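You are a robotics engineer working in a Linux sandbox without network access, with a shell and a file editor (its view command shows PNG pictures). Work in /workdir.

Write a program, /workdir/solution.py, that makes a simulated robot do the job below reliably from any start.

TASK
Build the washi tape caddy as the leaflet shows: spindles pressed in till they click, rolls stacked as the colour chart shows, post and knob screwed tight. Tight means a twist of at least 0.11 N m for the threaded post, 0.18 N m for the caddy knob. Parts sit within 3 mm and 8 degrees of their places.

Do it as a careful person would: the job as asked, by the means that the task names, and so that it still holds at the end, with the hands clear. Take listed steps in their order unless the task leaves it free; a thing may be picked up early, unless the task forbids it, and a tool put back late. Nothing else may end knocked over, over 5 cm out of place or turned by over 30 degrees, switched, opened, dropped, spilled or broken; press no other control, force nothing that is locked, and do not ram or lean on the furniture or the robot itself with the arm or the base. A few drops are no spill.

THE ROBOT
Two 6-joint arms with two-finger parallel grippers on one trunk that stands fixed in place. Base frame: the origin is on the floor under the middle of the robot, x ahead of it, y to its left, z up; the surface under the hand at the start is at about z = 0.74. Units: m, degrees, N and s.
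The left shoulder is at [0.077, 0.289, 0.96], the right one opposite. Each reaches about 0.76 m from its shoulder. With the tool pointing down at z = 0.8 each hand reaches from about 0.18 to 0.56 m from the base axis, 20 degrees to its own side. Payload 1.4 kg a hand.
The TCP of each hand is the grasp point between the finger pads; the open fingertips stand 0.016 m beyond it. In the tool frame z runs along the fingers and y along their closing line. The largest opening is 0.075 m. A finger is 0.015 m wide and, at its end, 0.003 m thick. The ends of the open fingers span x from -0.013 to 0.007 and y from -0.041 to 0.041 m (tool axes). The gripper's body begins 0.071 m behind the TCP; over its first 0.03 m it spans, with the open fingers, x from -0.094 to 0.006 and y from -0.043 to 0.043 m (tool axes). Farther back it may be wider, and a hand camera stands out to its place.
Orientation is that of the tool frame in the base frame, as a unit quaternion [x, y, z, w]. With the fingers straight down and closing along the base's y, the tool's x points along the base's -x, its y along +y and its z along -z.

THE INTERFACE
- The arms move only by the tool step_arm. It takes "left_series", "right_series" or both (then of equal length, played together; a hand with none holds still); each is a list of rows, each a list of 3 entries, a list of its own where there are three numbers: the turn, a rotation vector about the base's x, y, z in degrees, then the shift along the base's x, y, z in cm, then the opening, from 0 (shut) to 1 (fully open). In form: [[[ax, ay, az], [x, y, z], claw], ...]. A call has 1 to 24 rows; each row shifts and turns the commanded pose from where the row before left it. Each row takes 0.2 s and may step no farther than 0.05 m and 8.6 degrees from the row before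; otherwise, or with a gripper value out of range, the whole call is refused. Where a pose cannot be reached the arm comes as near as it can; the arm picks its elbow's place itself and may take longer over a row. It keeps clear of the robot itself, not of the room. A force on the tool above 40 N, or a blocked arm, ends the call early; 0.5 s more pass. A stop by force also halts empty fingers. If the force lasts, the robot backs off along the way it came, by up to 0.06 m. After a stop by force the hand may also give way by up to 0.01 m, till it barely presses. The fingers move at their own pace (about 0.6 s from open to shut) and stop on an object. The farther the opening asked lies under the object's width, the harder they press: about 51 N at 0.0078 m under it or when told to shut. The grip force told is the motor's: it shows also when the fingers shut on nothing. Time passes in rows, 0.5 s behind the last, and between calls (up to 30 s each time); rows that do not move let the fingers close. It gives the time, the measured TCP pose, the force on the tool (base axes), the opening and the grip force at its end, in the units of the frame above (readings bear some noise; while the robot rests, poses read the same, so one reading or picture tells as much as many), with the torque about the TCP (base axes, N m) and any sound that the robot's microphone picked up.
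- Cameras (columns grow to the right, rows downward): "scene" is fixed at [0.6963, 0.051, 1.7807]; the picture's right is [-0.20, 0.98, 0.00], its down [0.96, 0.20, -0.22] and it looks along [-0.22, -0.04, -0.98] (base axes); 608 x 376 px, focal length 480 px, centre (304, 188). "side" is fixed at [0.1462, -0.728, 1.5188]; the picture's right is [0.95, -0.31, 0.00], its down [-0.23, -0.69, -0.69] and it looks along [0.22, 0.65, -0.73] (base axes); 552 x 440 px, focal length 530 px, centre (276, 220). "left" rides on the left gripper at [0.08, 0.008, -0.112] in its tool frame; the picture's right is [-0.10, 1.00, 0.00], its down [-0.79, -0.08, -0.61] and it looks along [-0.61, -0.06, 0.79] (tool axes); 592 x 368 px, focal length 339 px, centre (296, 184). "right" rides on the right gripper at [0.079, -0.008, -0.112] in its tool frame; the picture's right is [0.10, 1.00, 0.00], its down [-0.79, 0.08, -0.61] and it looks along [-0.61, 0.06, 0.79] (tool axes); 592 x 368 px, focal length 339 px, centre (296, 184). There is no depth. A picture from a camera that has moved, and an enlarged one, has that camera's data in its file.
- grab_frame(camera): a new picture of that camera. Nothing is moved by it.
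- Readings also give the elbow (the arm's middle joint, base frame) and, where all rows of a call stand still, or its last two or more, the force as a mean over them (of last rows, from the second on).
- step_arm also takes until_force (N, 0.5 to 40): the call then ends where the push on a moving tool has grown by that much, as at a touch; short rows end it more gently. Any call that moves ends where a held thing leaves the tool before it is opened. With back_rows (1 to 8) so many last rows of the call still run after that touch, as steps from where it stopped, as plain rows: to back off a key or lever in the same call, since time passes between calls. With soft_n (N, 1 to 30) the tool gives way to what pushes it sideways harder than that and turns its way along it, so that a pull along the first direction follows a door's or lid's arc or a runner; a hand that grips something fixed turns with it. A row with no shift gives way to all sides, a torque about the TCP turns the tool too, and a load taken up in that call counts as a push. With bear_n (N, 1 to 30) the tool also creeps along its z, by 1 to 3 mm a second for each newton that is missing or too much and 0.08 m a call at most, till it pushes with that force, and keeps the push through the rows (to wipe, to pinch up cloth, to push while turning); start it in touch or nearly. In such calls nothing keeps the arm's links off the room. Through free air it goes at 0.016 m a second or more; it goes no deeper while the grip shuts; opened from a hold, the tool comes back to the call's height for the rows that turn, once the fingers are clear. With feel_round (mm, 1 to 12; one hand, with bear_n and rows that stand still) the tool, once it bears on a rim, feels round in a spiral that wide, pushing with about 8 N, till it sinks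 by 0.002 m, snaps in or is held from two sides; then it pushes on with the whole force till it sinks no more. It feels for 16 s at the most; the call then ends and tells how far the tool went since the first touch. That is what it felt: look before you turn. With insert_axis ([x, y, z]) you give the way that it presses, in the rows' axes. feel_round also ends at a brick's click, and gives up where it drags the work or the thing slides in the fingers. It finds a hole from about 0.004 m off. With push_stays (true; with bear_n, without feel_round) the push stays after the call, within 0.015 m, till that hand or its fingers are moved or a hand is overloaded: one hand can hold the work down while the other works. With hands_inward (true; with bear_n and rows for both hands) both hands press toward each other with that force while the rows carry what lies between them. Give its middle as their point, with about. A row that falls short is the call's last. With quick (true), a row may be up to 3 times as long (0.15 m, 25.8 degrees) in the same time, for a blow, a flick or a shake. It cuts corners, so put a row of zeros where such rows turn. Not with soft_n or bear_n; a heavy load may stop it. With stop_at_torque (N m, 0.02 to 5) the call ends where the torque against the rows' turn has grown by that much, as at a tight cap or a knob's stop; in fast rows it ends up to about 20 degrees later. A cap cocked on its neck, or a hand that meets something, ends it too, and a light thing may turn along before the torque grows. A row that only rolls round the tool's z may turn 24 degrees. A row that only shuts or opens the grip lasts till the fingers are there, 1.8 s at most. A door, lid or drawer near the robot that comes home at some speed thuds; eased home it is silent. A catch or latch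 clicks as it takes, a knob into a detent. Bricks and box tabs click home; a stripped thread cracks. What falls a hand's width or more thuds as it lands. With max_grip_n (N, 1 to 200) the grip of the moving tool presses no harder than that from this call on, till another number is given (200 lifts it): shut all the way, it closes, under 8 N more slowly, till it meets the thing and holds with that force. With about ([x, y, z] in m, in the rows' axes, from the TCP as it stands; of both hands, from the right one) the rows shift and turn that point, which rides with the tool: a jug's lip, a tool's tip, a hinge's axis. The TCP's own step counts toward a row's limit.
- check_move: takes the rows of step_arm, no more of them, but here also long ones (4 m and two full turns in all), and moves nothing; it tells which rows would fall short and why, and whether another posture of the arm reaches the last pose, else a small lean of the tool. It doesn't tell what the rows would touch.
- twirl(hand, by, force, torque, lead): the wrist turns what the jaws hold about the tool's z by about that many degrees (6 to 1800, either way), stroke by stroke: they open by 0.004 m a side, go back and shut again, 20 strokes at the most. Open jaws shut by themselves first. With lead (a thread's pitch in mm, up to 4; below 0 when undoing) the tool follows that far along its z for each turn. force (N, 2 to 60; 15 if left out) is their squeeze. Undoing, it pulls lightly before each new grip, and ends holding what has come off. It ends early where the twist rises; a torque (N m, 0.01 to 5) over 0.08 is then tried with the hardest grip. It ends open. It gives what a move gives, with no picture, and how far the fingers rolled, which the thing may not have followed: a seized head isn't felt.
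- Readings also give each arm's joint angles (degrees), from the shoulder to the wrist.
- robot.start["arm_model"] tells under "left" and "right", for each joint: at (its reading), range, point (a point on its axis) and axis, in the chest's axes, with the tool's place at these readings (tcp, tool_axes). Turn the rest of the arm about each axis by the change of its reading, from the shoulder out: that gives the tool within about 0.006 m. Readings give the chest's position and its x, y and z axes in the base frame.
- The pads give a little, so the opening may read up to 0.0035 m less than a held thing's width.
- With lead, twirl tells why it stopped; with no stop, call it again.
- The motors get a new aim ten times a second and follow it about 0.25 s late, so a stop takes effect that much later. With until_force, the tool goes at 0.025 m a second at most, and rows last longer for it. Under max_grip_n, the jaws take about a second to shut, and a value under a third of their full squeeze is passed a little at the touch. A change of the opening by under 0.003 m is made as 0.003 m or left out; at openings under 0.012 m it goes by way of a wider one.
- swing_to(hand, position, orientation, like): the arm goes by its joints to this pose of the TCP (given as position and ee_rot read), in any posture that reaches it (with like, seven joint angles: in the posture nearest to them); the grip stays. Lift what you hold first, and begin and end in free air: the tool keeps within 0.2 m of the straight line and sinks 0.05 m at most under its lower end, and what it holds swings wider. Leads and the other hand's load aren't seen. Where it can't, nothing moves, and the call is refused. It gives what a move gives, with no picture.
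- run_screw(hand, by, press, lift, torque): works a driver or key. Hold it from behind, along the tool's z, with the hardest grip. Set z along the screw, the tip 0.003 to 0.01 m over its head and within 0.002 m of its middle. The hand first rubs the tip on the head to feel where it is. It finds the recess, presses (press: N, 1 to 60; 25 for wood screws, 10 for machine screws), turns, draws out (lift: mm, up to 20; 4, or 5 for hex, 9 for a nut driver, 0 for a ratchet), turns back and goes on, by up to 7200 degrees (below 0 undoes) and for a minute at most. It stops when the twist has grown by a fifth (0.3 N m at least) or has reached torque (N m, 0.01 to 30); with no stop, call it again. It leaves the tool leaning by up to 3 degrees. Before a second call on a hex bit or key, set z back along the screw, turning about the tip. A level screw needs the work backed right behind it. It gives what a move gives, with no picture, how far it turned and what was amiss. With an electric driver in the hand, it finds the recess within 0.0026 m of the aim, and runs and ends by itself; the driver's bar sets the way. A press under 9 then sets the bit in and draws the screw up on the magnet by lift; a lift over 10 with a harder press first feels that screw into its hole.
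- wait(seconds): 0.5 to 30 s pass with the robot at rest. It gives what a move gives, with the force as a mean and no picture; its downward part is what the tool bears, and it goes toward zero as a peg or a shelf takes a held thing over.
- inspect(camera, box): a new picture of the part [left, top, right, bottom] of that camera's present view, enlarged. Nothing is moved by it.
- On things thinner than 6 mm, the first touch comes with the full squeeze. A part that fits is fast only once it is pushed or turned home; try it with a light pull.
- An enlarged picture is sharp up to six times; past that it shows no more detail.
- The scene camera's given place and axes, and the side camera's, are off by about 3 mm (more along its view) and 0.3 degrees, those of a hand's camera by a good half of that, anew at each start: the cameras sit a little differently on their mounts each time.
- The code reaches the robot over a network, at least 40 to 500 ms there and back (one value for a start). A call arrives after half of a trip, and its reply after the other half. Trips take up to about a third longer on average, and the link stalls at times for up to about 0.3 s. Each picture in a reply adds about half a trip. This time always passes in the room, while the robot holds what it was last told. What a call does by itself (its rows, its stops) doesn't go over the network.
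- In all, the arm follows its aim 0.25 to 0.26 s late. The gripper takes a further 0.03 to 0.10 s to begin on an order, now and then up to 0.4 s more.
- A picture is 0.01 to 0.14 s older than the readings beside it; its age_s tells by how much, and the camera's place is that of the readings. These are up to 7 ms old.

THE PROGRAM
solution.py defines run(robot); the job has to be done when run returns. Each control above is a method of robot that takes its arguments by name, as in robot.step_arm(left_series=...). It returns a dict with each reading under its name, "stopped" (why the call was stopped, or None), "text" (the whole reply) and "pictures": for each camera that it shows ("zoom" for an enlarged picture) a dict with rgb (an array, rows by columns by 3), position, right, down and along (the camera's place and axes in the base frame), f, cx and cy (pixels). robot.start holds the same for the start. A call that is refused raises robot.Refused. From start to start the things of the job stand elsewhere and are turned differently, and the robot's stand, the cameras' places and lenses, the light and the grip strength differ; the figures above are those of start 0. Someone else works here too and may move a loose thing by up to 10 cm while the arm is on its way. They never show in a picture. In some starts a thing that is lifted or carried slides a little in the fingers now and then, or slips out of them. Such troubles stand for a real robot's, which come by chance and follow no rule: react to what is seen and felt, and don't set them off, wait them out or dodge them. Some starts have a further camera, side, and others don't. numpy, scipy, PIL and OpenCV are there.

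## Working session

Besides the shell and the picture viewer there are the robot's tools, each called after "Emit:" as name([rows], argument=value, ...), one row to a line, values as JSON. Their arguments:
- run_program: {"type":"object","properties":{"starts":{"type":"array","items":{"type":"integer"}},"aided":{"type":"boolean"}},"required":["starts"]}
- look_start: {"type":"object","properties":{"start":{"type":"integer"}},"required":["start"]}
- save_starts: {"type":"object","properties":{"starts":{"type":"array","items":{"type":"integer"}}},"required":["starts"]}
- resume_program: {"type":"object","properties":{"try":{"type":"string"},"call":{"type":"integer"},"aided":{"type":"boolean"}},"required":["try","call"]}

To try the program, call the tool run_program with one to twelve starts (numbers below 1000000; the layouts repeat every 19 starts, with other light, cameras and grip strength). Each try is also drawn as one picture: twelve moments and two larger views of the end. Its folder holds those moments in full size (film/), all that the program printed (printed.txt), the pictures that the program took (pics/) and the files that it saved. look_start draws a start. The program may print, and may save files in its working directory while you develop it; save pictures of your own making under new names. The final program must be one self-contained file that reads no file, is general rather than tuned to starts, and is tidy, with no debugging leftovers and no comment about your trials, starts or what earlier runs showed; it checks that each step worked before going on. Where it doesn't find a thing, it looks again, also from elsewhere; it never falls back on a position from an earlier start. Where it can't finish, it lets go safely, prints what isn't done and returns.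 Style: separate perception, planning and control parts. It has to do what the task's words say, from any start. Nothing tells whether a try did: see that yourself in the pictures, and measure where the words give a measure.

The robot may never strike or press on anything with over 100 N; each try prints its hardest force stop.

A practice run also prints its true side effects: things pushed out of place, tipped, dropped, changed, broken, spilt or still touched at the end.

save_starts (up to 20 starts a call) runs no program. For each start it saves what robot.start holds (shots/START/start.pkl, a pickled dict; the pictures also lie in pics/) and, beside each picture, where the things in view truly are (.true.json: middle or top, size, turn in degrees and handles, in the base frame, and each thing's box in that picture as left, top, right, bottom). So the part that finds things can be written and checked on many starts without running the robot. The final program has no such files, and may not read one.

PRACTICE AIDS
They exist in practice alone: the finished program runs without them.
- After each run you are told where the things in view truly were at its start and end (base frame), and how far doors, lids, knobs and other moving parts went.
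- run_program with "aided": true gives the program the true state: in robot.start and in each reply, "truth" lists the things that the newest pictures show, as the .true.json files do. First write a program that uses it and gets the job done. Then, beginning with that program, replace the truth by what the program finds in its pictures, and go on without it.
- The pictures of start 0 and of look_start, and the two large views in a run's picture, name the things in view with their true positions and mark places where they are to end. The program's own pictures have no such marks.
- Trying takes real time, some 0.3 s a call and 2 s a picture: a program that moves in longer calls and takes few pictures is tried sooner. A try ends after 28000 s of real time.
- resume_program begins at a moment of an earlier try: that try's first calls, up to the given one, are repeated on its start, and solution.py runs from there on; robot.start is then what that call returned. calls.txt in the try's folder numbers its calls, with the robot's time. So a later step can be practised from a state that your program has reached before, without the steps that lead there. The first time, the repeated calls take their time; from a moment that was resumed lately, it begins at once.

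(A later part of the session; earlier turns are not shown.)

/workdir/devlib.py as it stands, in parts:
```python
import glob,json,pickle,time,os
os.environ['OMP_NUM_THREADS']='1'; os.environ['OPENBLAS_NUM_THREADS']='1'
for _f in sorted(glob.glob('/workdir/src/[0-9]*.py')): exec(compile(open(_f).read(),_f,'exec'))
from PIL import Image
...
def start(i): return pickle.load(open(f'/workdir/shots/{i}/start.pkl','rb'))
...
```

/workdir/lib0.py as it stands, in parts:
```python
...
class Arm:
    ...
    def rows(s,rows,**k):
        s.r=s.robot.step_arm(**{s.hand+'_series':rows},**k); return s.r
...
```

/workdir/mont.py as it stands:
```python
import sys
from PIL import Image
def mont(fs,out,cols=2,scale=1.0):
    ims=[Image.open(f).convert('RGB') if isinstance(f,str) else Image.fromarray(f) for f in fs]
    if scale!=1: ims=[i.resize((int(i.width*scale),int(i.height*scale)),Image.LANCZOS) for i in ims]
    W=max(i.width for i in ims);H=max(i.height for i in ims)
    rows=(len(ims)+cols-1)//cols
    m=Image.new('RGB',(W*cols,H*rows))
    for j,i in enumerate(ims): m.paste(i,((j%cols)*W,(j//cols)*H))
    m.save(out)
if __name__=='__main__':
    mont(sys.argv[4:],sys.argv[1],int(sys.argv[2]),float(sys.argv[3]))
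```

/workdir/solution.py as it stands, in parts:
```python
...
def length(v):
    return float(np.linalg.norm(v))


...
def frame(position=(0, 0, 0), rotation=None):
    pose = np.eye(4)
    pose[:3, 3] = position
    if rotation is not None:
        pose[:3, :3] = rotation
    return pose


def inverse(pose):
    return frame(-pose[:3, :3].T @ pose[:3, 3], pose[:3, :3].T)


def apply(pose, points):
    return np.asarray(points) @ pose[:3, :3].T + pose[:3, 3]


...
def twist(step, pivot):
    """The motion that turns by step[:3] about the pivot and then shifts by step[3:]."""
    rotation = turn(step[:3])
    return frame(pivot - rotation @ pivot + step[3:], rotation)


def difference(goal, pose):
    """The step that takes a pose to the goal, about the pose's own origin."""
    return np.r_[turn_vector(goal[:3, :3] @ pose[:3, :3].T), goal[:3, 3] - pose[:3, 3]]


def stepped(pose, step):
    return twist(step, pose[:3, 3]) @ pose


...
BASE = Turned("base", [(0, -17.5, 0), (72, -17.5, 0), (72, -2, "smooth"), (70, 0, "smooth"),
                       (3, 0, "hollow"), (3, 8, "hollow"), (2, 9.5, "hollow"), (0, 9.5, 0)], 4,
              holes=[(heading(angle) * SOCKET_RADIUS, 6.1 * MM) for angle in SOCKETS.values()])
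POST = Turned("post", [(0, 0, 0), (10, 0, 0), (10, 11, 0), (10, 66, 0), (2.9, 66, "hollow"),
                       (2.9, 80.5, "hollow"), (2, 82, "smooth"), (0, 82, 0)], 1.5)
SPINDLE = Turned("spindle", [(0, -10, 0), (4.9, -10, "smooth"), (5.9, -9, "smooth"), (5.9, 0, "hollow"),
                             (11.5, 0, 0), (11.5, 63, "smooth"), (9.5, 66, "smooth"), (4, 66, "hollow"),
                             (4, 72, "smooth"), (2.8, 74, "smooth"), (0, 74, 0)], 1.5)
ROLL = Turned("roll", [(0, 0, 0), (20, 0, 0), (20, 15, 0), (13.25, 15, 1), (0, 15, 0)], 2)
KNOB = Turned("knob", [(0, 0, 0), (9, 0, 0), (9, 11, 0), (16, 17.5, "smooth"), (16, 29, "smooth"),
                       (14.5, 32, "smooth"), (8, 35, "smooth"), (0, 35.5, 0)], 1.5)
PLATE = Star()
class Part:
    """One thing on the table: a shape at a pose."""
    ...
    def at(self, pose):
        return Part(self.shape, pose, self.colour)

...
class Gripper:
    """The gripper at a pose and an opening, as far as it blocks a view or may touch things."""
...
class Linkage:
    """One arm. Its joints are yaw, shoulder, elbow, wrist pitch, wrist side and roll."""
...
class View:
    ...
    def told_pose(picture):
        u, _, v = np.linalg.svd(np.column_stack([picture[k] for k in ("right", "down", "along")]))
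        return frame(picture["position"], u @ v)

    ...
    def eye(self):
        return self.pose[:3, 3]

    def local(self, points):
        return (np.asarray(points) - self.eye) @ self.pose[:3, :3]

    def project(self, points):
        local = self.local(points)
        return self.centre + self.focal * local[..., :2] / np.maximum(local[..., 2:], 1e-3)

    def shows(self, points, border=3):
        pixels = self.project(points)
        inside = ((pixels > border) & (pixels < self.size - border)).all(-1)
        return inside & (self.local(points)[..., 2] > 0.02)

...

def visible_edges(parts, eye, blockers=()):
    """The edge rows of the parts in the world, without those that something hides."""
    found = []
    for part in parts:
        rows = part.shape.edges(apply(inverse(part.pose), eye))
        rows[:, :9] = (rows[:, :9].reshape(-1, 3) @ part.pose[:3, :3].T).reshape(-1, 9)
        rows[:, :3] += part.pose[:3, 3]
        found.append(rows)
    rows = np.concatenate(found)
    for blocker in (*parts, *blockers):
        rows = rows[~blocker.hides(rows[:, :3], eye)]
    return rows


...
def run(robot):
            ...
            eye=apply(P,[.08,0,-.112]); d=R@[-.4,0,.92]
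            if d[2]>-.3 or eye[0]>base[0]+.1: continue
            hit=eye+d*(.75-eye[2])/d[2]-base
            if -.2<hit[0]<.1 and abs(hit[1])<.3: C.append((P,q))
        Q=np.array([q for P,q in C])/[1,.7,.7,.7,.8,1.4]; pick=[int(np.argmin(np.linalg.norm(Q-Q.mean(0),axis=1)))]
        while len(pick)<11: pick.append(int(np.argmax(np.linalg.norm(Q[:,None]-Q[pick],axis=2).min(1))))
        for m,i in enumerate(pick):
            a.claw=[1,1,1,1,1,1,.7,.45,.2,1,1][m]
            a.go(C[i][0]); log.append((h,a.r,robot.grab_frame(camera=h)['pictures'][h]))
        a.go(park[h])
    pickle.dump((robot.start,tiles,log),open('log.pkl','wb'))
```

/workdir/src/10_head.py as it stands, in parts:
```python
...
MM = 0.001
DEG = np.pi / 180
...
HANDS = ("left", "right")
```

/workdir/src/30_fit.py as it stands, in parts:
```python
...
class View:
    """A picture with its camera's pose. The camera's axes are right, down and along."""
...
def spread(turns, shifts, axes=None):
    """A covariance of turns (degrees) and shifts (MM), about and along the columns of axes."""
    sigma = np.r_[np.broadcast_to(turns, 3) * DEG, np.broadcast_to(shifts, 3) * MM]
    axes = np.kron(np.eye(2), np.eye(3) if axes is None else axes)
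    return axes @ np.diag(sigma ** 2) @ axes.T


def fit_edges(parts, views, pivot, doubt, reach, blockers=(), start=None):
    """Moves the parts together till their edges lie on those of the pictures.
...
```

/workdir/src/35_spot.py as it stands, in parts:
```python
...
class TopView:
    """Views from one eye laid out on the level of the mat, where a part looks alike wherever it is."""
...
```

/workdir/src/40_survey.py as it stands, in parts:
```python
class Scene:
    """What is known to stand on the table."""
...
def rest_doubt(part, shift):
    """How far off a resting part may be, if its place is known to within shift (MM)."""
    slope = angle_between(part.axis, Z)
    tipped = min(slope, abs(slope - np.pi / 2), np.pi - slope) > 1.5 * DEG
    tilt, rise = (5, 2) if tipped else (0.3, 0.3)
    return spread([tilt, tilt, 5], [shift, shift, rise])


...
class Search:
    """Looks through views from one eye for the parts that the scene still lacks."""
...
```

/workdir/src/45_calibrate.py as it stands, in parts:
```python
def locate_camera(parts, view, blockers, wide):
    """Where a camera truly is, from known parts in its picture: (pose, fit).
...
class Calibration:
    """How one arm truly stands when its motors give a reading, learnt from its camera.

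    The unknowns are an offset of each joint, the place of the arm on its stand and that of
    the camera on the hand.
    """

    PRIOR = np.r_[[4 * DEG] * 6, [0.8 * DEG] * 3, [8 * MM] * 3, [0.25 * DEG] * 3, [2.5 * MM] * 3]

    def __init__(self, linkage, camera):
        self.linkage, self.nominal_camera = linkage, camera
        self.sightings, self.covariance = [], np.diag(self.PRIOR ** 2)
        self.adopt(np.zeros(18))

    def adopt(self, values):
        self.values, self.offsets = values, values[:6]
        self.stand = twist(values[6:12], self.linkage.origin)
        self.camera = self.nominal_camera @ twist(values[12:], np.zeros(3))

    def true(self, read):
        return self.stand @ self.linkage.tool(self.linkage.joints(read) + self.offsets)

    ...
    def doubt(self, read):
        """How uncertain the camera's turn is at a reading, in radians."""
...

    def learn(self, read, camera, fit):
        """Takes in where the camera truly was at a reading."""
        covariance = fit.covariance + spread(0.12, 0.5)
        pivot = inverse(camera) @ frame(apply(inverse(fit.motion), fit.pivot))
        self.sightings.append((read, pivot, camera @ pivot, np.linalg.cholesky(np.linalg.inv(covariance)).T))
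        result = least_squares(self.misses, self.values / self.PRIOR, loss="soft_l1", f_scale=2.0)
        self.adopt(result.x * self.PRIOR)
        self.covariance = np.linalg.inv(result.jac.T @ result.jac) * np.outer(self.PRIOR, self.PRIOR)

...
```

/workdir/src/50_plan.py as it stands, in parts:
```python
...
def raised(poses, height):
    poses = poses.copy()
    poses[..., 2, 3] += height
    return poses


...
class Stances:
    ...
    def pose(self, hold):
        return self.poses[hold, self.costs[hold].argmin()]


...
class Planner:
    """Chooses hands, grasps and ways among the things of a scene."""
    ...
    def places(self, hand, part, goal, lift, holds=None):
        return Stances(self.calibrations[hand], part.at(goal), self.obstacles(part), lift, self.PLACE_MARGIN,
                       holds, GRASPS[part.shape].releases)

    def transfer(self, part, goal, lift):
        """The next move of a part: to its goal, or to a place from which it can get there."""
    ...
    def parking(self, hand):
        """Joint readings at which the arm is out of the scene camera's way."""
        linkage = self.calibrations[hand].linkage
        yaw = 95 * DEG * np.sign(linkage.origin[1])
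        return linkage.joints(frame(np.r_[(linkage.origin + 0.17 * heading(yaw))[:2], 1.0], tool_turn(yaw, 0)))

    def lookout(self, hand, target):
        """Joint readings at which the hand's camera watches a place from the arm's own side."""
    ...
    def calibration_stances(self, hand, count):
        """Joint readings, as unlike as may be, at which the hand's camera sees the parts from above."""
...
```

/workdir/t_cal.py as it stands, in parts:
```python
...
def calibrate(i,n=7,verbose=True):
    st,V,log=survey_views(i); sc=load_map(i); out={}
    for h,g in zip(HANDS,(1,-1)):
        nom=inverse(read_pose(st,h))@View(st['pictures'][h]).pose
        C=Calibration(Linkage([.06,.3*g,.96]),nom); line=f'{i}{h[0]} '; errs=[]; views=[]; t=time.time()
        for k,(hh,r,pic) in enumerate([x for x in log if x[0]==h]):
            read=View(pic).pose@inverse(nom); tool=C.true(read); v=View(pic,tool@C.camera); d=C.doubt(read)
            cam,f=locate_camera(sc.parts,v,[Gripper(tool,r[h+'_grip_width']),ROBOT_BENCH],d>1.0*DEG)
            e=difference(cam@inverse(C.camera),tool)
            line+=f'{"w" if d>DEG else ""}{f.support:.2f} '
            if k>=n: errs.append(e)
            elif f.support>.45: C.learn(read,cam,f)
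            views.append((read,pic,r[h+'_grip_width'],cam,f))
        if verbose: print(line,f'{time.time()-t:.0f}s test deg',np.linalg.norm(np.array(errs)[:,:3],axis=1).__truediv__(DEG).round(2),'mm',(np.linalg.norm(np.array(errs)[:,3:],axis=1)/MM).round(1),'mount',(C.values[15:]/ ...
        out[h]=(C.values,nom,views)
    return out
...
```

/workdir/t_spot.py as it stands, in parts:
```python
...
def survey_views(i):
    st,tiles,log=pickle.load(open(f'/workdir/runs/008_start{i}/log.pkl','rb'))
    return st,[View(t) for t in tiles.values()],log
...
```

```bash
cd /workdir && cat > tmp/d.py <<'EOF'
import sys; sys.path.insert(0,'/workdir')
from t_spot import *
R=pickle.load(open('tmp/cal.pkl','rb')); D=[]
for i in range(10):
    st,V,log=survey_views(i)
    for h in HANDS:
        nom=R[i][h][1]; L=[x for x in log if x[0]==h]; out=[]
        for pic,w in [(st['pictures'][h],st[h+'_grip_width'])]+[(L[k][2],L[k][1][h+'_grip_width']) for k in (0,3,6,7)]:
            f=fit_edges([Part(Fingers(w),np.eye(4))],[View(pic,nom)],nom[:3,3],spread(.2,2),3.5*MM)
            cam=inverse(f.motion)@nom; out.append(np.r_[(apply(inverse(cam),[0,0,.009])-apply(inverse(nom),[0,0,.009]))/MM,f.support])
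        cal=nom@twist(R[i][h][0][12:],np.zeros(3)); c=(apply(inverse(cal),[0,0,.009])-apply(inverse(nom),[0,0,.009]))/MM
        out=np.array(out); print(i,h[0],(nom[:3,3]/MM).round(1),'fing',out[0].round(2),out[1:3].mean(0).round(2),out[3:].mean(0).round(2),'cal',c.round(1)); D.append(np.r_[out[:,:3].mean(0),c,out[:,:3].std(0)])
D=np.array(D); print(D.mean(0),D.std(0),(D[:,:3]-D[:,3:6]).std(0))
EOF
python3 tmp/d.py
```

```text
0 l [  79.9    8.4 -112.2] fing [-0.99 -2.75 -1.53  0.97] [-1.04 -2.74 -1.56  0.94] [-0.97 -2.71 -1.6   0.96] cal [-2.  -1.2 -1.9]
0 r [  79.5   -7.7 -112.2] fing [-2.78  0.61 -1.28  0.98] [-2.82  0.58 -1.25  0.96] [-2.75  0.53 -1.22  0.96] cal [-2.7 -1.   1.5]
1 l [  78.5    7.9 -112.5] fing [-1.2  -0.98  0.93  0.96] [-1.2  -0.95  0.69  0.89] [-1.1  -0.85  0.25  0.98] cal [-1.5 -1.5  2.3]
1 r [  79.1   -7.3 -112.3] fing [ 0.94  0.85 -2.42  0.94] [ 0.94  0.72 -2.38  0.94] [ 0.94  0.61 -2.46  0.88] cal [ 0.2  0.6 -0.5]
2 l [  79.5    7.5 -112.3] fing [-0.09  0.26  0.68  0.98] [-0.08  0.24  0.79  0.97] [-0.14  0.2   0.89  0.97] cal [-0.   0.7  3.1]
2 r [  78.5   -7.6 -112.1] fing [ 1.25 -0.45  3.59  0.9 ] [1.25 0.61 1.09 0.91] [1.25 0.59 1.55 0.98] cal [ 1.6 -1.4  1.9]
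3 l [  79.2    7.1 -112.3] fing [ 0.67  0.46 -1.79  0.98] [ 0.69  0.46 -1.94  0.97] [ 0.67 -0.09 -0.25  0.88] cal [ 1.6 -0.5 -0.3]
3 r [  78.7   -7.2 -112.5] fing [ 0.08  0.51 -2.14  0.98] [-0.    0.15 -1.55  0.91] [ 0.08  0.42 -2.26  0.98] cal [-0.3 -0.9 -0.9]
4 l [  78.5    7.8 -112.6] fing [-0.48  3.24  0.76  0.99] [ 0.34  3.22 -2.28  0.69] [-0.45  2.9   1.69  0.95] cal [-0.6  3.   0. ]
4 r [  79.3   -7.3 -112.3] fing [-0.31 -0.2   3.08  0.94] [-0.21 -0.04  2.46  0.98] [-0.27 -0.2   2.89  0.96] cal [-1.2  0.9  0.2]
5 l [  79.2    7.1 -112.7] fing [-3.03  1.14  1.61  0.95] [-2.93  1.26  1.25  0.95] [-3.    1.16  1.51  0.91] cal [-2.1  1.6  1.8]
5 r [  78.7   -7.5 -112.5] fing [-0.58  0.3   0.45  0.93] [-0.56  0.41  0.01  0.9 ] [-0.55  0.43 -0.06  0.86] cal [-1.   0.   1.8]
6 l [  78.4    7.2 -112.2] fing [-1.41 -0.43  0.87  0.95] [-1.38 -0.51  0.75  0.98] [-1.39 -0.48  0.61  0.94] cal [-1.2 -0.2 -0.9]
6 r [  79.2   -7.2 -112.2] fing [ 0.32 -1.51 -0.05  0.96] [ 0.33 -1.48 -0.14  0.97] [ 0.33 -1.47 -0.65  0.98] cal [-0.4 -2.9  1.5]
7 l [  79.3    7.5 -112.3] fing [-0.19  0.23  2.86  0.99] [-0.14  0.11  2.76  0.97] [-0.13 -0.    3.46  0.94] cal [-0.2  0.9  3. ]
7 r [  78.8   -7.6 -112.4] fing [1.16 0.18 0.93 0.94] [1.16 0.1  0.82 0.93] [1.16 0.12 0.85 0.99] cal [ 0.8 -1.   2.6]
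8 l [  79.1    8.2 -112.4] fing [ 0.66 -0.53 -1.54  0.95] [ 0.65 -0.54 -1.63  0.96] [ 0.67 -0.49 -1.54  0.96] cal [ 0.4 -0.5 -1.7]
8 r [  78.8   -8.3 -112.4] fing [-1.24 -1.44 -0.13  0.96] [-1.09 -1.22 -0.89  0.95] [-1.12 -1.26 -0.5   0.94] cal [-0.2 -1.3  1.9]
9 l [  78.7    8.1 -112.5] fing [ 0.87 -1.25  4.73  0.93] [ 0.85 -1.17  4.62  0.98] [ 0.83 -1.16  4.43  0.91] cal [ 0.8 -2.8  7.8]
9 r [  79.4   -8.  -112.3] fing [-1.07 -0.44 -0.54  0.98] [-1.05 -0.42 -0.89  0.93] [-1.05 -0.47 -0.87  0.86] cal [-0.5 -0.3  0.6]
[-0.3399 -0.0909  0.2396 -0.4245 -0.3926  1.1812  0.067   0.1249  0.4629] [1.1605 1.15   1.7733 1.1321 1.3815 2.1298 0.13   0.1121 0.5756] [0.5742 0.9252 1.4398]
```

```bash
cd /workdir && python3 - <<'EOF'
p='src/20_geometry.py'; s=open(p).read()
s=s.replace("((5.5, 0, 15.16), (5.5, 2.7, 15.16), (5.7, 7.4, -11.7), (5.9, 25.3, -54.7))","((5.5, 0, 15.8), (5.5, 2.7, 15.8), (5.7, 7.4, -11.1), (5.9, 25.3, -54.1))")
open(p,'w').write(s)
p='src/45_calibrate.py'; s=open(p).read()
s=s.replace('''[0.25 * DEG] * 3, [2.5 * MM] * 3]

    def __init__(self, linkage, camera):
        self.linkage, self.nominal_camera = linkage, camera
        self.sightings, self.covariance = [], np.diag(self.PRIOR ** 2)
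''','''[0.2 * DEG] * 3, [0.2 * MM] * 2, 0.4 * MM]

    def __init__(self, linkage, camera):
        self.linkage, self.told_camera, self.mount = linkage, camera, camera
        self.sightings, self.mountings, self.covariance = [], [], np.diag(self.PRIOR ** 2)
''')
s=s.replace("self.camera = self.nominal_camera @ twist(values[12:], np.zeros(3))","self.camera = twist(values[12:], np.zeros(3)) @ self.mount")
s=s.replace('''    def learn(self, read, camera, fit):''','''    def see_fingers(self, picture, opening):
        """Takes in where the empty fingers show, which tells how the camera sits on the hand."""
        fit = fit_edges([Part(Fingers(opening), np.eye(4))], [View(picture, self.told_camera)],
                        self.told_camera[:3, 3], spread(0.2, 2), 3.5 * MM)
        if fit.support > 0.7:
            self.mountings.append(difference(fit.motion, np.eye(4)))
            self.mount = inverse(twist(np.median(self.mountings, axis=0), np.zeros(3))) @ self.told_camera
            self.adopt(self.values)

    def learn(self, read, camera, fit):''')
open(p,'w').write(s)
p='t_cal.py'; s=open(p).read()
s=s.replace("            read=View(pic).pose@inverse(nom); tool","            C.see_fingers(pic,r[h+'_grip_width']) if k<n else 0; read=View(pic).pose@inverse(nom); tool")
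s=s.replace("            e=difference(","            if f.support<.45 and d<=DEG: cam,f=locate_camera(sc.parts,v,[Gripper(tool,r[h+'_grip_width']),ROBOT_BENCH],True)\n            e=difference(")
open(p,'w').write(s)
EOF
python3 t_cal.py
```

```text
0l w0.69 0.63 0.72 0.72 0.75 0.69 0.69 0.61 0.82 0.66 0.70  5s test deg [0.16 0.55 0.24 0.3 ] mm [3.1 2.3 2.7 0.7] mount [0.1 0.3 0.1] off [-1.  1. -0.  6.  2. -0.]
0r w0.66 0.81 0.64 0.67 0.78 0.70 0.65 0.74 0.73 0.64 0.65  5s test deg [0.54 0.46 0.26 0.33] mm [1.6 3.9 0.9 1.4] mount [ 0.1 -0.  -1.8] off [ 0.  1.  0. -1. -0.  6.]
1l w0.75 w0.68 0.82 0.80 0.67 0.74 0.71 0.73 0.73 0.77 0.77  5s test deg [0.62 0.2  0.11 0.61] mm [2.1 2.3 0.8 2.2] mount [ 0.1  0.1 -0.5] off [ 1.  1. -0. -2. -3.  2.]
1r w0.67 w0.78 0.59 0.76 0.65 0.63 0.82 0.82 0.71 0.60 0.70  5s test deg [0.54 0.38 0.2  0.19] mm [2.6 1.7 1.  1. ] mount [ 0.4  0.1 -0.7] off [-1.  1.  1.  3.  3. -4.]
2l w0.73 0.69 0.76 0.77 0.65 0.79 0.78 0.73 0.85 0.66 0.75  7s test deg [0.6  0.44 0.14 0.2 ] mm [2.5 1.7 1.6 1.5] mount [ 0.9  0.  -1.2] off [-0.  1.  0. -0.  1. -2.]
2r w0.63 0.63 0.64 0.82 0.60 0.75 0.73 0.60 0.65 0.64 0.63  8s test deg [0.53 0.33 0.38 0.39] mm [2.1 2.2 2.1 1.3] mount [-0.2 -0.1 -0.2] off [-0.  1. -1. -2.  2. -3.]
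3l w0.62 0.54 0.75 0.71 0.74 0.57 0.58 0.53 0.72 0.57 0.59  7s test deg [0.06 0.28 0.26 0.46] mm [3.  1.9 1.2 3.4] mount [ 0.1 -0.3 -0.7] off [ 0.  1.  0. -2. -1.  2.]
3r w0.77 0.80 0.78 0.72 0.88 0.76 0.74 0.89 0.84 0.72 0.80  7s test deg [0.24 0.35 0.43 0.61] mm [1.  2.2 1.5 1.3] mount [-0.   0.1 -1.2] off [-0.  1.  0.  3.  1.  1.]
4l w0.58 w0.52 0.63 0.61 0.54 0.58 0.54 0.60 0.56 0.56 0.60  8s test deg [0.43 0.23 0.34 0.61] mm [3.8 3.4 1.2 4.7] mount [-0.1  0.   0.1] off [-0.  0. -1. -1.  1.  1.]
4r w0.64 w0.71 0.61 0.63 0.65 0.62 0.78 0.72 0.66 0.61 0.68  7s test deg [0.42 0.3  0.18 0.28] mm [2.3 3.  1.5 1.7] mount [-0.1  0.2  0.3] off [ 1.  0.  0.  5. -2. -2.]
5l w0.67 0.74 0.70 0.78 0.64 0.64 0.75 0.64 0.79 0.65 0.65  5s test deg [0.32 0.32 0.22 0.47] mm [3.7 2.1 2.3 3.5] mount [ 0.2 -0.3 -0.2] off [ 1.  0. -1. -2. -2.  0.]
5r w0.76 0.64 0.61 0.71 0.76 0.81 0.69 0.64 0.60 0.66 0.75  5s test deg [0.22 0.34 0.11 0.64] mm [1.4 1.7 1.4 3. ] mount [ 0.3  0.  -0.7] off [ 0.  0. -0.  3. -0. -1.]
6l w0.52 0.44 0.67 0.72 0.60 0.48 0.49 0.47 0.59 0.51 0.50  7s test deg [0.46 0.36 0.24 0.29] mm [3.4 3.1 0.5 1.2] mount [-0.1 -0.   0.1] off [ 1.  0.  0. -0. -2. -3.]
6r w0.77 0.88 0.71 0.69 0.88 0.75 0.64 0.86 0.84 0.69 0.74  7s test deg [0.54 0.29 0.33 0.43] mm [0.6 1.5 1.9 1.2] mount [-0.   0.2 -1.1] off [ 1.  1.  0.  2. -0. -3.]
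7l w0.53 w0.46 0.54 0.63 0.61 0.52 0.58 0.50 0.60 0.52 0.56  7s test deg [0.51 0.48 0.15 0.11] mm [3.  2.4 2.7 2.4] mount [ 0.2  0.  -0.1] off [-0.  0.  0. -1.  2. -2.]
7r w0.71 w0.65 0.62 0.82 0.61 0.78 0.69 0.76 0.60 0.74 0.62  7s test deg [0.17 0.13 0.13 0.53] mm [2.3 1.5 1.6 1.6] mount [ 0.1  0.1 -0.8] off [-0.  1.  1. -1.  1.  2.]
8l w0.75 0.62 0.65 0.75 0.69 0.77 0.63 0.78 0.83 0.67 0.74  8s test deg [0.41 0.47 0.13 0.37] mm [2.2 3.2 1.5 1.6] mount [ 0.2  0.  -0.6] off [ 0.  1. -0. -2. -1. -3.]
8r w0.73 w0.69 0.49 0.77 0.76 0.72 0.68 0.66 0.67 0.81 0.64  7s test deg [0.15 0.38 0.18 0.55] mm [3.2 0.9 0.8 4. ] mount [ 0.9 -0.3 -1.1] off [ 0.  1.  0. -2. -1.  0.]
9l w0.70 0.64 0.63 0.62 0.75 0.79 0.71 0.65 0.70 0.69 0.82  6s test deg [0.65 0.34 0.16 0.19] mm [1.6 1.9 0.9 2.6] mount [ 0.1  0.1 -0.9] off [-0.  0. -0.  0. -0. -2.]
9r w0.67 w0.75 0.71 0.61 0.66 0.73 0.84 0.67 0.56 0.73 0.82  6s test deg [0.34 0.23 0.49 0.26] mm [1.2 1.1 2.3 1.6] mount [ 0.2 -0.1 -0.5] off [-1.  1. -0. -4.  3.  5.]
```

```bash
cd /workdir && cat > src/60_arm.py <<'EOF'
# ======================================================================================
# CONTROL
# ======================================================================================

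class Mishap(Exception):
    """Something went otherwise than planned; the step may be tried anew."""


class Link:
    """The robot, and the last thing that it told."""

    def __init__(self, robot):
        self.robot, self.reply, self.lenses = robot, robot.start, robot.start["pictures"]

    def call(self, control, **arguments):
        self.reply = getattr(self.robot, control)(**arguments)
        return self.reply

    def picture(self, camera, pose=None, points=None):
        """A new picture; enlarged round the points, if any are given, for a camera at that pose."""
        if points is not None:
            whole = View(self.lenses[camera], pose)
            pixels = whole.project(points).clip(0, whole.size)
            low, high = pixels.min(0), pixels.max(0)
            size = whole.size * max(((high - low) / whole.size).max(), 1 / 6)
            if size[0] < 0.85 * whole.size[0]:
                return self.enlarged(camera, np.clip((low + high - size) / 2, 0, whole.size - size), size)
        return self.robot.grab_frame(camera=camera)["pictures"][camera]

    def enlarged(self, camera, corner, size):
        box = np.r_[corner, corner + size - 1e-6].tolist()
        return self.robot.inspect(camera=camera, box=box)["pictures"]["zoom"]

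    def scene_views(self, region):
        """The scene camera's view of a region of the table, in tiles of about a millimetre a pixel."""
        whole = View(self.lenses["scene"])
        corners = np.array([(x, y, TopView.LEVEL) for x, y in itertools.product(*np.transpose(region))])
        pixels = whole.project(corners).clip(0, whole.size)
        zoom = np.clip(np.ceil(whole.local(corners.mean(0))[2] / whole.focal / (0.9 * MM)), 1, 6)
        size, low, high = whole.size / zoom, pixels.min(0), pixels.max(0)
        counts = np.clip(np.ceil((high - low) / size - 0.1), 1, zoom).astype(int)
        first = np.clip(np.round((low + high - counts * size) / 2 * zoom) / zoom, 0, whole.size - counts * size)
        return [View(self.enlarged("scene", first + size * index, size)) for index in np.ndindex(*counts)]


class Arm:
    """Moves one arm by true poses. drift is the error that its calibration leaves where it now is."""

    PACE, TURN_PACE, MOST_ROWS = 0.04, 7 * DEG, 24

    def __init__(self, link, hand):
        self.link, self.hand = link, hand
        shoulder = link.reply["arm_model"][hand]["point"][0]
        self.linkage = Linkage(np.array(link.reply["chest position"]) + [*shoulder[:2], 0])
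        self.calibration = Calibration(self.linkage, inverse(self.read) @ View.told_pose(link.lenses[hand]))
        self.drift, self.asked = np.eye(4), self.opening
        self.held, self.grip = None, None

    def told(self, name):
        return self.link.reply[f"{self.hand}_{name}"]

    @property
    def read(self):
        return frame(self.told("position"), Rotation.from_quat(self.told("ee_rot")).as_matrix())

    @property
    def joints(self):
        return self.linkage.joints(self.read)

    @property
    def pose(self):
        return self.drift @ self.calibration.true(self.read)

    @property
    def opening(self):
        return self.told("grip_width")

    @property
    def gripper(self):
        return Gripper(self.pose, self.opening)

    @property
    def links(self):
        return Part(Cluster(self.linkage.balls(self.joints + self.calibration.offsets)), self.calibration.stand)

    def joints_at(self, poses):
        joints = self.calibration.joints(inverse(self.drift) @ poses)
        if np.isnan(joints).any():
            raise Mishap(f"the {self.hand} arm is too short")
        return joints

    def look(self, points=None):
        """A view through the hand's camera, enlarged round the points."""
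        picture = self.link.picture(self.hand, self.pose @ self.calibration.camera, points)
        return View(picture, self.pose @ self.calibration.camera)

    def row(self, step=np.zeros(6)):
        claw = float(np.clip(self.asked / Gripper.FULL_OPENING, 0, 1))
        return [(step[:3] / DEG).tolist(), (step[3:] * 100).tolist(), claw]

    def send(self, rows, **options):
        """Plays rows, and tells why they ended early, if they did."""
        for first in range(0, len(rows), self.MOST_ROWS):
            reply = self.link.call("step_arm", **{f"{self.hand}_series": rows[first:first + self.MOST_ROWS]}, **options)
            if self.held:
                self.held.pose = self.pose @ self.grip
            if reply["stopped"]:
                return reply["stopped"]
        return None

    def rows_along(self, joints, pace=PACE):
        """Rows that follow a path of joint readings, slower at its ends."""
        poses = self.linkage.tool(joints)
        turns = Rotation.from_matrix(poses[1:, :3, :3] @ np.swapaxes(poses[:-1, :3, :3], 1, 2)).magnitude()
        shifts = np.linalg.norm(np.diff(poses[:, :3, 3], axis=0), axis=1)
        effort = np.r_[0, np.cumsum(np.maximum(shifts / pace, turns / self.TURN_PACE))]
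        share = np.linspace(0, 1, 2 + int(1.3 * effort[-1]))
        share -= 0.3 * np.sin(2 * np.pi * share) / (2 * np.pi)
        poses = self.linkage.tool(np.transpose([np.interp(share * effort[-1], effort, joint) for joint in joints.T]))
        return [self.row(difference(pose, last)) for last, pose in zip(poses, poses[1:])]

    def rows_through(self, goals, pace=PACE, start=None):
        """Rows that go straight from pose to pose."""
        poses = [self.pose if start is None else start]
        for goal in goals:
            step, last = difference(goal, poses[-1]), poses[-1]
            poses += [stepped(last, share * step) for share in np.linspace(0.1, 1, 10)]
        return self.rows_along(self.joints_at(np.array(poses)), pace)

    def play(self, rows):
        stopped = self.send(rows + [self.row()])
        if stopped:
            raise Mishap(f"the {self.hand} arm was stopped: {stopped}")

    def move(self, *goals, pace=PACE):
        self.play(self.rows_through(goals, pace))

    def settle(self, goal, tolerance=0.5 * MM):
        """Makes up what the soft joints leave a move short of its goal; for use in free air."""
        for _ in range(4):
            miss = difference(goal, self.pose)
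            if length(miss[3:]) < tolerance and length(miss[:3]) * 0.08 < tolerance:
                break
            self.move(goal)

    def open(self, width):
        self.asked, self.held = width, None
        self.play([self.row()])

    def shut(self, squeeze):
        self.asked = 0.0
        self.send([self.row()] * 3, max_grip_n=squeeze)


EOF
cat > src/70_work.py <<'EOF'
class Workbench:
    """Both arms and what they know of the table: looks, picks things up and brings them to their places."""

    CALIBRATION_VIEWS = 7
    ARM_DOUBT = spread(0.4, 2.5)

    def __init__(self, robot):
        self.link, self.scene, self.assembly = Link(robot), Scene(), []
        self.arms = {hand: Arm(self.link, hand) for hand in HANDS}
        self.planner = Planner(self.scene, {hand: arm.calibration for hand, arm in self.arms.items()})

    def other(self, arm):
        return self.arms[HANDS[arm.hand == HANDS[0]]]

    def blockers(self, *but):
        """All that may stand between a camera and the parts that it looks at."""
        parts = [part for part in self.scene.parts if part not in but and part.shape not in (MAT, CHART)]
        return parts + [blocker for arm in self.arms.values() for blocker in (arm.gripper, arm.links)]

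    # ---- Getting about

    def travel(self, arm, joints, opening=None):
        """Takes an arm to joint readings, clear of the things on the table."""
        if length(joints - arm.joints) > 3 * DEG or opening is not None:
            balls = Gripper.balls(round(max(arm.opening, opening or 0), 3))
            if arm.held:
                skin = apply(arm.grip, arm.held.shape.skin(12 * MM))
                balls = np.r_[balls, np.c_[skin, np.zeros(len(skin))]]
            idle = self.other(arm)
            obstacles = self.planner.obstacles(arm.held) + [idle.links, Part(Cluster(Gripper.BULK), idle.pose)]
            route = self.planner.route(arm.hand, arm.joints, joints, balls, obstacles)
            arm.drift, arm.asked = np.eye(4), arm.asked if opening is None else opening
            arm.play(arm.rows_along(route))

    def travel_to(self, arm, pose, opening=None):
        idle = self.other(arm)
        self.travel(idle, self.planner.lookout(idle.hand, self.scene.the(BASE).pose[:3, 3] + Z * 0.04))
        arm.drift = np.eye(4)
        self.travel(arm, arm.joints_at(pose), opening)

    def park(self):
        for arm in self.arms.values():
            self.travel(arm, self.planner.parking(arm.hand))

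    # ---- Looking

    def survey(self):
        self.park()
        views = self.link.scene_views(Search.WORKSPACE)
        Search(self.scene, views, self.blockers()).run(Search.USUAL)
        return views

    def calibrate(self, arm):
        """Learns how the arm truly stands, from its camera's views of the known parts."""
        calibration, views = arm.calibration, []
        calibration.see_fingers(self.link.lenses[arm.hand], self.link.robot.start[f"{arm.hand}_grip_width"])
        stances = list(self.planner.calibration_stances(arm.hand, self.CALIBRATION_VIEWS))
        joints = stances[0]
        while stances:
            stances.sort(key=lambda stance: abs(stance - joints).max())
            joints = stances.pop(0)
            self.travel(arm, joints)
            picture = self.link.picture(arm.hand)
            read = View.told_pose(picture) @ inverse(calibration.told_camera)
            calibration.see_fingers(picture, arm.opening)
            view, blockers = View(picture, arm.pose @ calibration.camera), [arm.gripper, ROBOT_BENCH]
            for wide in (False, True)[calibration.doubt(read) > DEG:]:
                camera, fit = locate_camera(self.scene.parts, view, blockers, wide)
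                if fit.support > 0.5:
                    break
            if fit.support > 0.4:
                calibration.learn(read, camera, fit)
                views.append((View(picture, camera), Gripper(camera @ inverse(calibration.camera), arm.opening)))
        self.travel(arm, self.planner.parking(arm.hand))
        return views

    def anchor(self, arm, view, parts, doubt, reach=7 * MM):
        """Corrects an arm's drift, and its view, by the sight of parts that stand still."""
        fit = fit_edges(parts, [view], parts[0].middle, doubt, reach, self.blockers(*parts))
        arm.drift, view.pose = inverse(fit.motion) @ arm.drift, inverse(fit.motion) @ view.pose
        if arm.held:
            arm.held.pose = arm.pose @ arm.grip
        return fit

    def see_grip(self, arm, view, doubt, reach):
        """Corrects how the held part is thought to sit in the fingers."""
        part, tool = arm.held, arm.pose
        turns, shifts = doubt
        fit = fit_edges([part], [view], apply(tool, Z * 9 * MM), spread(turns, shifts, tool[:3, :3]), reach,
                        self.blockers(part))
        part.pose = fit.motion @ part.pose
        arm.grip = inverse(tool) @ part.pose
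        return fit

    # ---- Picking up

    def pick(self, part, transfer):
        arm, grasps = self.arms[transfer.hand], GRASPS[part.shape]
        hover = raised(transfer.pick, Planner.PICK_LIFT)
        self.travel_to(arm, hover, grasps.width + 2 * Planner.PICK_MARGIN)
        view = arm.look(bounds([part], 0.025))
        fit = self.anchor(arm, view, [part], self.ARM_DOUBT + rest_doubt(part, 1.5))
        note("pick", part.name, fit)
        if fit.support < 0.4:
            raise Mishap(f"the {part.name} is not where it was")
        arm.move(raised(transfer.pick, 0.7 * Planner.PICK_LIFT), raised(transfer.pick, 2 * MM), pace=0.02)
        arm.settle(transfer.pick, 0.7 * MM)
        arm.shut(grasps.squeeze)
        note("shut", arm.opening, arm.told("grasp_force"))
        if not -4 * MM < arm.opening - grasps.width < 2 * MM:
            raise Mishap(f"the fingers did not close on the {part.name}")
        arm.held, arm.grip = part, inverse(arm.pose) @ part.pose
        arm.move(hover, pace=0.025)
        return arm


def bounds(parts, margin):
    """The corners of a box round some parts."""
    skin = np.concatenate([apply(part.pose, part.shape.skin(12 * MM)) for part in parts])
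    return np.array(list(itertools.product(*zip(skin.min(0) - margin, skin.max(0) + margin))))


def note(*words):
    pass


EOF
cat > x_dev.py <<'EOF'
# ---------------- dev harness
import pickle, io, traceback, time, os, sys
np.set_printoptions(precision=2, suppress=True, linewidth=200)
SHAPES = {s.name: s for s in (MAT, CHART, BASE, RACK, PLATE, ROLL, POST, SPINDLE, KNOB, BENCH, LEAFLET)}
class Rec:
    def __init__(s, robot, first=0):
        s.robot, s.start, s.Refused, s.log, s.n = robot, robot.start, robot.Refused, [('start', {}, s.pack(robot.start))], first
    def pack(s, r):
        r = dict(r); r['pictures'] = {k: dict(p, rgb=cv2.imencode('.png', np.ascontiguousarray(p['rgb']), [cv2.IMWRITE_PNG_COMPRESSION, 1])[1]) for k, p in (r.get('pictures') or {}).items()}; return r
    def __getattr__(s, name):
        def f(**a):
            s.n += 1; r = getattr(s.robot, name)(**a); s.log.append((name, a, s.pack(r)))
            extra = [l for l in r['text'].split('\n') if not l.startswith(('time', 'left_', 'right_', 'chest', 'left joints', 'right joints'))]
            if name not in ('grab_frame', 'inspect') and (extra or r['stopped']): LOG.write(f'   [{s.n}] {r["stopped"]} {extra}\n')
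            return r
        return f
LOG = io.StringIO(); REC = None
def fmt(w):
    if isinstance(w, Fit): return f'sup={w.support:.2f}/{w.seen} d={dif(w.motion @ frame(apply(inverse(w.motion), w.pivot)), frame(apply(inverse(w.motion), w.pivot)))} sd={np.sqrt(np.diag(w.covariance)) / UN}'
    if isinstance(w, float): return f'{w:.4g}'
    return str(w)
UN = np.r_[[DEG] * 3, [MM] * 3]
def dif(a, b): return difference(a, b) / UN
def note(*words): LOG.write(f'[{REC.n if REC else 0}] ' + ' '.join(map(fmt, words)) + '\n')
class Pk(pickle.Pickler):
    def persistent_id(s, o):
        if isinstance(o, Rec): return 'robot'
        if isinstance(o, Shape) and SHAPES.get(o.name) is o: return o.name
    def reducer_override(s, o):
        if isinstance(o, type) and globals().get(o.__name__) is o and o.__module__ == Pk.__module__: return eval, (f'__import__("builtins").DEVG["{o.__name__}"]',)
        return NotImplemented
class Un(pickle.Unpickler):
    def persistent_load(s, i): return REC if i == 'robot' else SHAPES[i]
import builtins; builtins.DEVG = globals()
def ckpt(obj, name):
    if not getattr(REC.robot, 'replay', False):
        Pk(open(f'ck_{name}.pkl', 'wb')).dump((REC.n, obj))
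    note('CKPT', name, 'cpu', time.process_time())
def load(path):
    REC.n, obj = Un(open(path, 'rb')).load(); return obj
def run(robot):
    global REC
    REC = Rec(robot)
    try: experiment(REC)
    except Exception: print(traceback.format_exc()[-900:])
    finally:
        if not getattr(robot, 'replay', False):
            pickle.dump(REC.log, open('record.pkl', 'wb')); open('notes.txt', 'w').write(LOG.getvalue())
        print('calls', REC.n, 'cpu', round(time.process_time()))
EOF
cat > replay.py <<'EOF'
"""usage: from replay import *; G=program('x_1.py'); play(G,'runs/009_start0')"""
import os; os.environ['OMP_NUM_THREADS']='1'; os.environ['OPENBLAS_NUM_THREADS']='1'
import glob,pickle,cv2,numpy as np,sys
from mont import mont
def unpack(r): return dict(r,pictures={k:dict(p,rgb=cv2.imdecode(p['rgb'],1)) for k,p in r['pictures'].items()})
class End(BaseException): pass
class Replay:
    replay=True; Refused=type('Refused',(Exception,),{})
    def __init__(s,folder,skip=0,stop=10**9): s.log=pickle.load(open(folder+'/record.pkl','rb')); s.k=skip; s.stop=stop; s.start=unpack(s.log[0][2])
    def __getattr__(s,name):
        def f(**a):
            s.k+=1
            if s.k>=min(len(s.log),s.stop): raise End('end of record')
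            if s.log[s.k][0]!=name and {name,s.log[s.k][0]}!={'inspect','grab_frame'}: raise End(f'diverged at {s.k}: {name} vs {s.log[s.k][0]}')
            r=unpack(s.log[s.k][2])
            if r['pictures']: p=list(r['pictures'].values())[0]; r['pictures']={'zoom':p,a['camera']:p}
            return r
        return f
def program(*extra):
    G={'__name__':'solution'}
    for f in sorted(glob.glob('/workdir/src/[0-9]*.py'))+['/workdir/x_dev.py',*extra]: exec(compile(open(f).read(),f,'exec'),G)
    return G
def watch(G):
    """records every edge fit as (call, view copy, parts after, blockers, fit)"""
    fits=[]; inner=G['fit_edges']
    def fe(parts,views,pivot,doubt,reach,blockers=(),start=None):
        f=inner(parts,views,pivot,doubt,reach,blockers,start); import copy
        fits.append((G['REC'].n,[copy.copy(v) for v in views],[p.at(f.motion@p.pose) for p in parts],[copy.copy(b) for b in blockers],f)); return f
    G['fit_edges']=fe; return fits
def overlay(G,item,k=0):
    n,views,parts,blockers,f=item; v=views[k]; im=v.rgb.copy(); rows=G['visible_edges'](parts,v.eye,blockers); rows=rows[v.shows(rows[:,:3])]
    for u in v.project(rows[:,:3]): cv2.circle(im,(int(u[0]),int(u[1])),1,(0,255,255),-1)
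    cv2.putText(im,f'{n} {parts[0].name} {f.support:.2f}',(4,16),0,.55,(255,0,0),2); return im
def play(G,folder,**k):
    try: G['run'](Replay(folder,**k))
    except End as e: print(e)
EOF
cat > build.sh <<'EOF'
#!/bin/bash
cd /workdir; if [ $# -gt 0 ]; then cat src/[0-9]*.py x_dev.py "$@" > solution.py; else cat src/[0-9]*.py > solution.py; fi
EOF
cat > x_1.py <<'EOF'
def experiment(robot):
    W = Workbench(robot)
    W.survey(); note('parts', len(W.scene.parts))
    for arm in W.arms.values():
        v = W.calibrate(arm); note('cal', len(v), arm.calibration.values / np.r_[[DEG]*9, [MM]*3, [DEG]*3, [MM]*3])
    ckpt(W, 'cal')
    base, post = W.scene.the(BASE), W.scene.the(POST); W.assembly = [base]
    T = W.planner.transfer(post, base.pose, .025); note('plan', T.hand, T.cost)
    arm = W.pick(post, T)
    S = W.planner.places(arm.hand, post, base.pose, .025, inverse(arm.grip)[None])
    W.travel_to(arm, raised(S.pose(0), .018)); W.target = S.pose(0) @ arm.grip
    ckpt(W, 'hover')
    pts = np.r_[bounds([post], .005), bounds([base], .003)]
    v = arm.look(pts); note('grip', W.see_grip(arm, v, ((1, 3, 1), (2, .5, 2)), 5*MM)); note('anchor', W.anchor(arm, v, [base], W.ARM_DOUBT))
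    o = W.other(arm); v2 = o.look(pts); note('anchor2', W.anchor(o, v2, [base], spread(.4, 4), 8*MM))
    note('obs', fit_edges([post], [v2], post.pose[:3, 3], spread(1, 1.5), 3*MM, W.blockers(post)))
    v3 = View(W.link.picture('scene', None, pts)); f = fit_edges([base], [v3], base.middle, spread(.3, 1), 3*MM, W.blockers(base)); note('scene', f)
    note('obs3', fit_edges([post], [v3], post.pose[:3, 3], spread(1, 1.5), 3*MM, W.blockers(post)))
    note('miss', dif(W.target, post.pose))
    print(LOG.getvalue())
EOF
./build.sh x_1.py; python3 -c "
from replay import *
G=program('x_1.py'); print('ok')"
```

```text
ok
```

Emit:
run_program(starts=[0,2])

```text
start 0: the program ran to its end; ended at 147 s after 63 calls; force stops 0; side effects: caddy post is still touched; picture: runs/009_start0/film.png
truly, at the start (base frame, m): black washi roll middle [0.438, 0.281, 0.756], turned 133.0 degrees; brown washi roll middle [0.303, -0.131, 0.747], turned -73.0 degrees; grey washi roll middle [0.496, -0.311, 0.756], turned -29.0 degrees; white washi roll middle [0.477, -0.446, 0.752], turned 140.0 degrees; red washi roll middle [0.293, 0.229, 0.747], turned -82.0 degrees; orange washi roll middle [0.419, 0.069, 0.756], turned -58.0 degrees; yellow washi roll middle [0.564, 0.243, 0.756], turned -114.0 degrees; pink washi roll middle [0.549, -0.189, 0.756], turned 125.0 degrees; purple washi roll middle [0.395, -0.348, 0.756], turned -98.0 degrees; blue washi roll middle [0.391, -0.416, 0.756], turned 116.0 degrees; teal washi roll middle [0.304, -0.038, 0.747], turned -8.0 degrees; green washi roll middle [0.295, 0.15, 0.747], turned 109.0 degrees; three-armed plate middle [0.589, -0.32, 0.761], turned -90.0 degrees; threaded post middle [0.61, -0.205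, 0.79], turned 90.0 degrees; spindle middle [0.506, 0.318, 0.751], turned 95.0 degrees; spindle middle [0.492, 0.038, 0.761], turned -104.0 degrees
truly, at the end (base frame, m): black washi roll middle [0.438, 0.281, 0.756], turned 133.0 degrees; brown washi roll middle [0.303, -0.131, 0.747], turned -73.0 degrees; grey washi roll middle [0.496, -0.311, 0.756], turned -29.0 degrees; white washi roll middle [0.477, -0.446, 0.752], turned 140.0 degrees; red washi roll middle [0.293, 0.229, 0.747], turned -82.0 degrees; orange washi roll middle [0.419, 0.069, 0.756], turned -58.0 degrees; yellow washi roll middle [0.564, 0.243, 0.756], turned -114.0 degrees; pink washi roll middle [0.549, -0.189, 0.756], turned 125.0 degrees; purple washi roll middle [0.395, -0.348, 0.756], turned -98.0 degrees; blue washi roll middle [0.391, -0.416, 0.756], turned 116.0 degrees; teal washi roll middle [0.304, -0.038, 0.747], turned -8.0 degrees; green washi roll middle [0.295, 0.15, 0.747], turned 109.0 degrees; three-armed plate middle [0.589, -0.32, 0.761], turned -90.0 degrees; threaded post middle [0.539, -0.072, 0.824], turned 108.0 degrees; spindle middle [0.506, 0.318, 0.751], turned 95.0 degrees; spindle middle [0.492, 0.038, 0.761], turned -104.0 degrees
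[11] parts 22
[29] cal 7 [-0.73  0.89 -1.63  7.18  1.53 -0.61  0.61 -0.64 -0.03 16.11 -3.48 -9.4  -0.04 -0.06 -0.12  0.08  0.16  0.06]
[47] cal 7 [ -0.22   0.65   0.51  -1.94  -0.41   5.76  -0.13  -0.95  -0.01 -13.75  -4.82   1.71   0.04  -0.08   0.09   0.31  -0.11   0.07]
[47] CKPT cal cpu 32.62
[47] plan right 0.3607
[52] pick post sup=0.89/159 d=[-0.05 -0.17 -4.79  2.15 -1.95  0.55] sd=[0.09 0.34 2.88 0.65 0.09 0.4 ]
[58] shut 0.0186 43.1
[60] CKPT hover cpu 33.02
[61] grip sup=0.67/150 d=[-0.24  1.35 -0.    0.71  0.03 -0.01] sd=[0.17 0.32 1.   0.31 0.14 0.12]
[61] anchor sup=0.94/119 d=[-0.17 -0.27 -0.11  2.47 -0.56  0.63] sd=[0.09 0.11 0.16 0.14 0.11 0.12]
[62] anchor2 sup=0.85/230 d=[ 0.01 -0.03 -0.19 -1.13 -4.09  1.46] sd=[0.07 0.06 0.14 0.08 0.36 0.17]
[62] obs sup=0.77/98 d=[ 0.63 -1.52 -0.02  0.03 -1.96 -0.1 ] sd=[0.7  0.24 1.   0.24 1.16 0.52]
[63] scene sup=0.94/142 d=[-0.1   0.26  0.05 -0.2  -0.22 -1.82] sd=[0.24 0.23 0.09 0.08 0.07 0.54]
[63] obs3 sup=0.14/9 d=[ 0.02  0.14 -0.    0.47  0.12 -0.09] sd=[1.   0.96 1.   0.41 1.1  1.48]
[63] miss [  0.04  -1.68   0.09   0.49   1.62 -15.7 ]

calls 63 cpu 33

start 2: the program ran to its end; ended at 168 s after 59 calls; force stops 0; side effects: caddy post is still touched; picture: runs/009_start2/film.png
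truly, at the start (base frame, m): black washi roll middle [0.625, 0.343, 0.747], turned 148.0 degrees; brown washi roll middle [0.519, -0.207, 0.756], turned 114.0 degrees; grey washi roll middle [0.533, -0.289, 0.756], turned -27.0 degrees; white washi roll middle [0.572, -0.382, 0.756], turned 54.0 degrees; red washi roll middle [0.388, 0.286, 0.747], turned -56.0 degrees; orange washi roll middle [0.44, 0.173, 0.753], turned 159.0 degrees; yellow washi roll middle [0.477, 0.301, 0.753], turned 76.0 degrees; pink washi roll middle [0.441, -0.185, 0.754], turned -129.0 degrees; purple washi roll middle [0.396, -0.301, 0.747], turned 157.0 degrees; blue washi roll middle [0.407, -0.394, 0.747], turned -111.0 degrees; teal washi roll middle [0.394, -0.039, 0.747], turned -156.0 degrees; green washi roll middle [0.659, 0.058, 0.756], turned 98.0 degrees; three-armed plate middle [0.689, -0.32, 0.761], turned -90.0 degrees; threaded post middle [0.71, -0.205, 0.79], turned 90.0 degrees; spindle middle [0.481, 0.229, 0.76], turned 120.0 degrees; spindle middle [0.498, 0.15, 0.76], turned -38.0 degrees
truly, at the end (base frame, m): black washi roll middle [0.625, 0.343, 0.747], turned 148.0 degrees; brown washi roll middle [0.519, -0.207, 0.756], turned 115.0 degrees; grey washi roll middle [0.533, -0.289, 0.756], turned -27.0 degrees; white washi roll middle [0.572, -0.382, 0.756], turned 54.0 degrees; red washi roll middle [0.388, 0.286, 0.747], turned -56.0 degrees; orange washi roll middle [0.44, 0.173, 0.753], turned 159.0 degrees; yellow washi roll middle [0.477, 0.301, 0.753], turned 76.0 degrees; pink washi roll middle [0.441, -0.185, 0.754], turned -129.0 degrees; purple washi roll middle [0.396, -0.301, 0.747], turned 157.0 degrees; blue washi roll middle [0.407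, -0.394, 0.747], turned -111.0 degrees; teal washi roll middle [0.394, -0.039, 0.747], turned -156.0 degrees; green washi roll middle [0.659, 0.058, 0.756], turned 98.0 degrees; three-armed plate middle [0.689, -0.32, 0.761], turned -90.0 degrees; threaded post middle [0.636, -0.074, 0.826], turned 104.0 degrees; spindle middle [0.486, 0.237, 0.761], turned 58.0 degrees; spindle middle [0.49, 0.152, 0.761], turned 166.0 degrees
[10] parts 22
[28] cal 7 [-0.3   0.82  0.4  -0.48  0.62 -2.65  0.45 -0.91 -0.01 -5.92  9.27  3.74  0.03 -0.2   0.03  1.23 -0.05 -0.46]
[47] cal 7 [ -0.43   0.52  -0.09  -2.69   1.71  -2.91  -0.25  -0.68  -0.02 -18.64   5.34   1.22   0.05  -0.03   0.     0.08  -0.01  -0.41]
[47] CKPT cal cpu 32.99
[47] plan right 0.6091
[52] pick post sup=0.81/129 d=[ 0.02 -0.29 -0.19  3.73  1.84  2.12] sd=[0.13 0.31 5.01 0.43 0.09 0.08]
[54] shut 0.0191 39.2
[56] CKPT hover cpu 33.32
[57] grip sup=0.69/141 d=[-0.47 -0.48 -0.02 -2.27 -1.01  0.66] sd=[0.21 0.45 1.   0.23 0.1  0.05]
[57] anchor sup=0.83/103 d=[ 0.02 -0.44  0.36  0.84  3.4   2.13] sd=[0.09 0.1  0.21 0.27 0.19 0.13]
[58] anchor2 sup=0.90/234 d=[ 0.27 -0.25 -0.03  2.14 -0.79  1.4 ] sd=[0.06 0.06 0.14 0.13 0.37 0.18]
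[58] obs sup=0.85/110 d=[ 0.7   0.12  0.01  0.75 -1.46 -1.34] sd=[0.68 0.27 1.   0.33 1.03 0.47]
[59] scene sup=1.00/144 d=[-0.04 -0.02  0.04 -0.03  0.1   0.13] sd=[0.22 0.22 0.09 0.17 0.11 0.71]
[59] obs3 sup=0.00/0 d=[0. 0. 0. 0. 0. 0.] sd=[1.  1.  1.  1.5 1.5 1.5]
[59] miss [  0.04   0.21   0.59   3.64   4.73 -18.78]

calls 59 cpu 34
```

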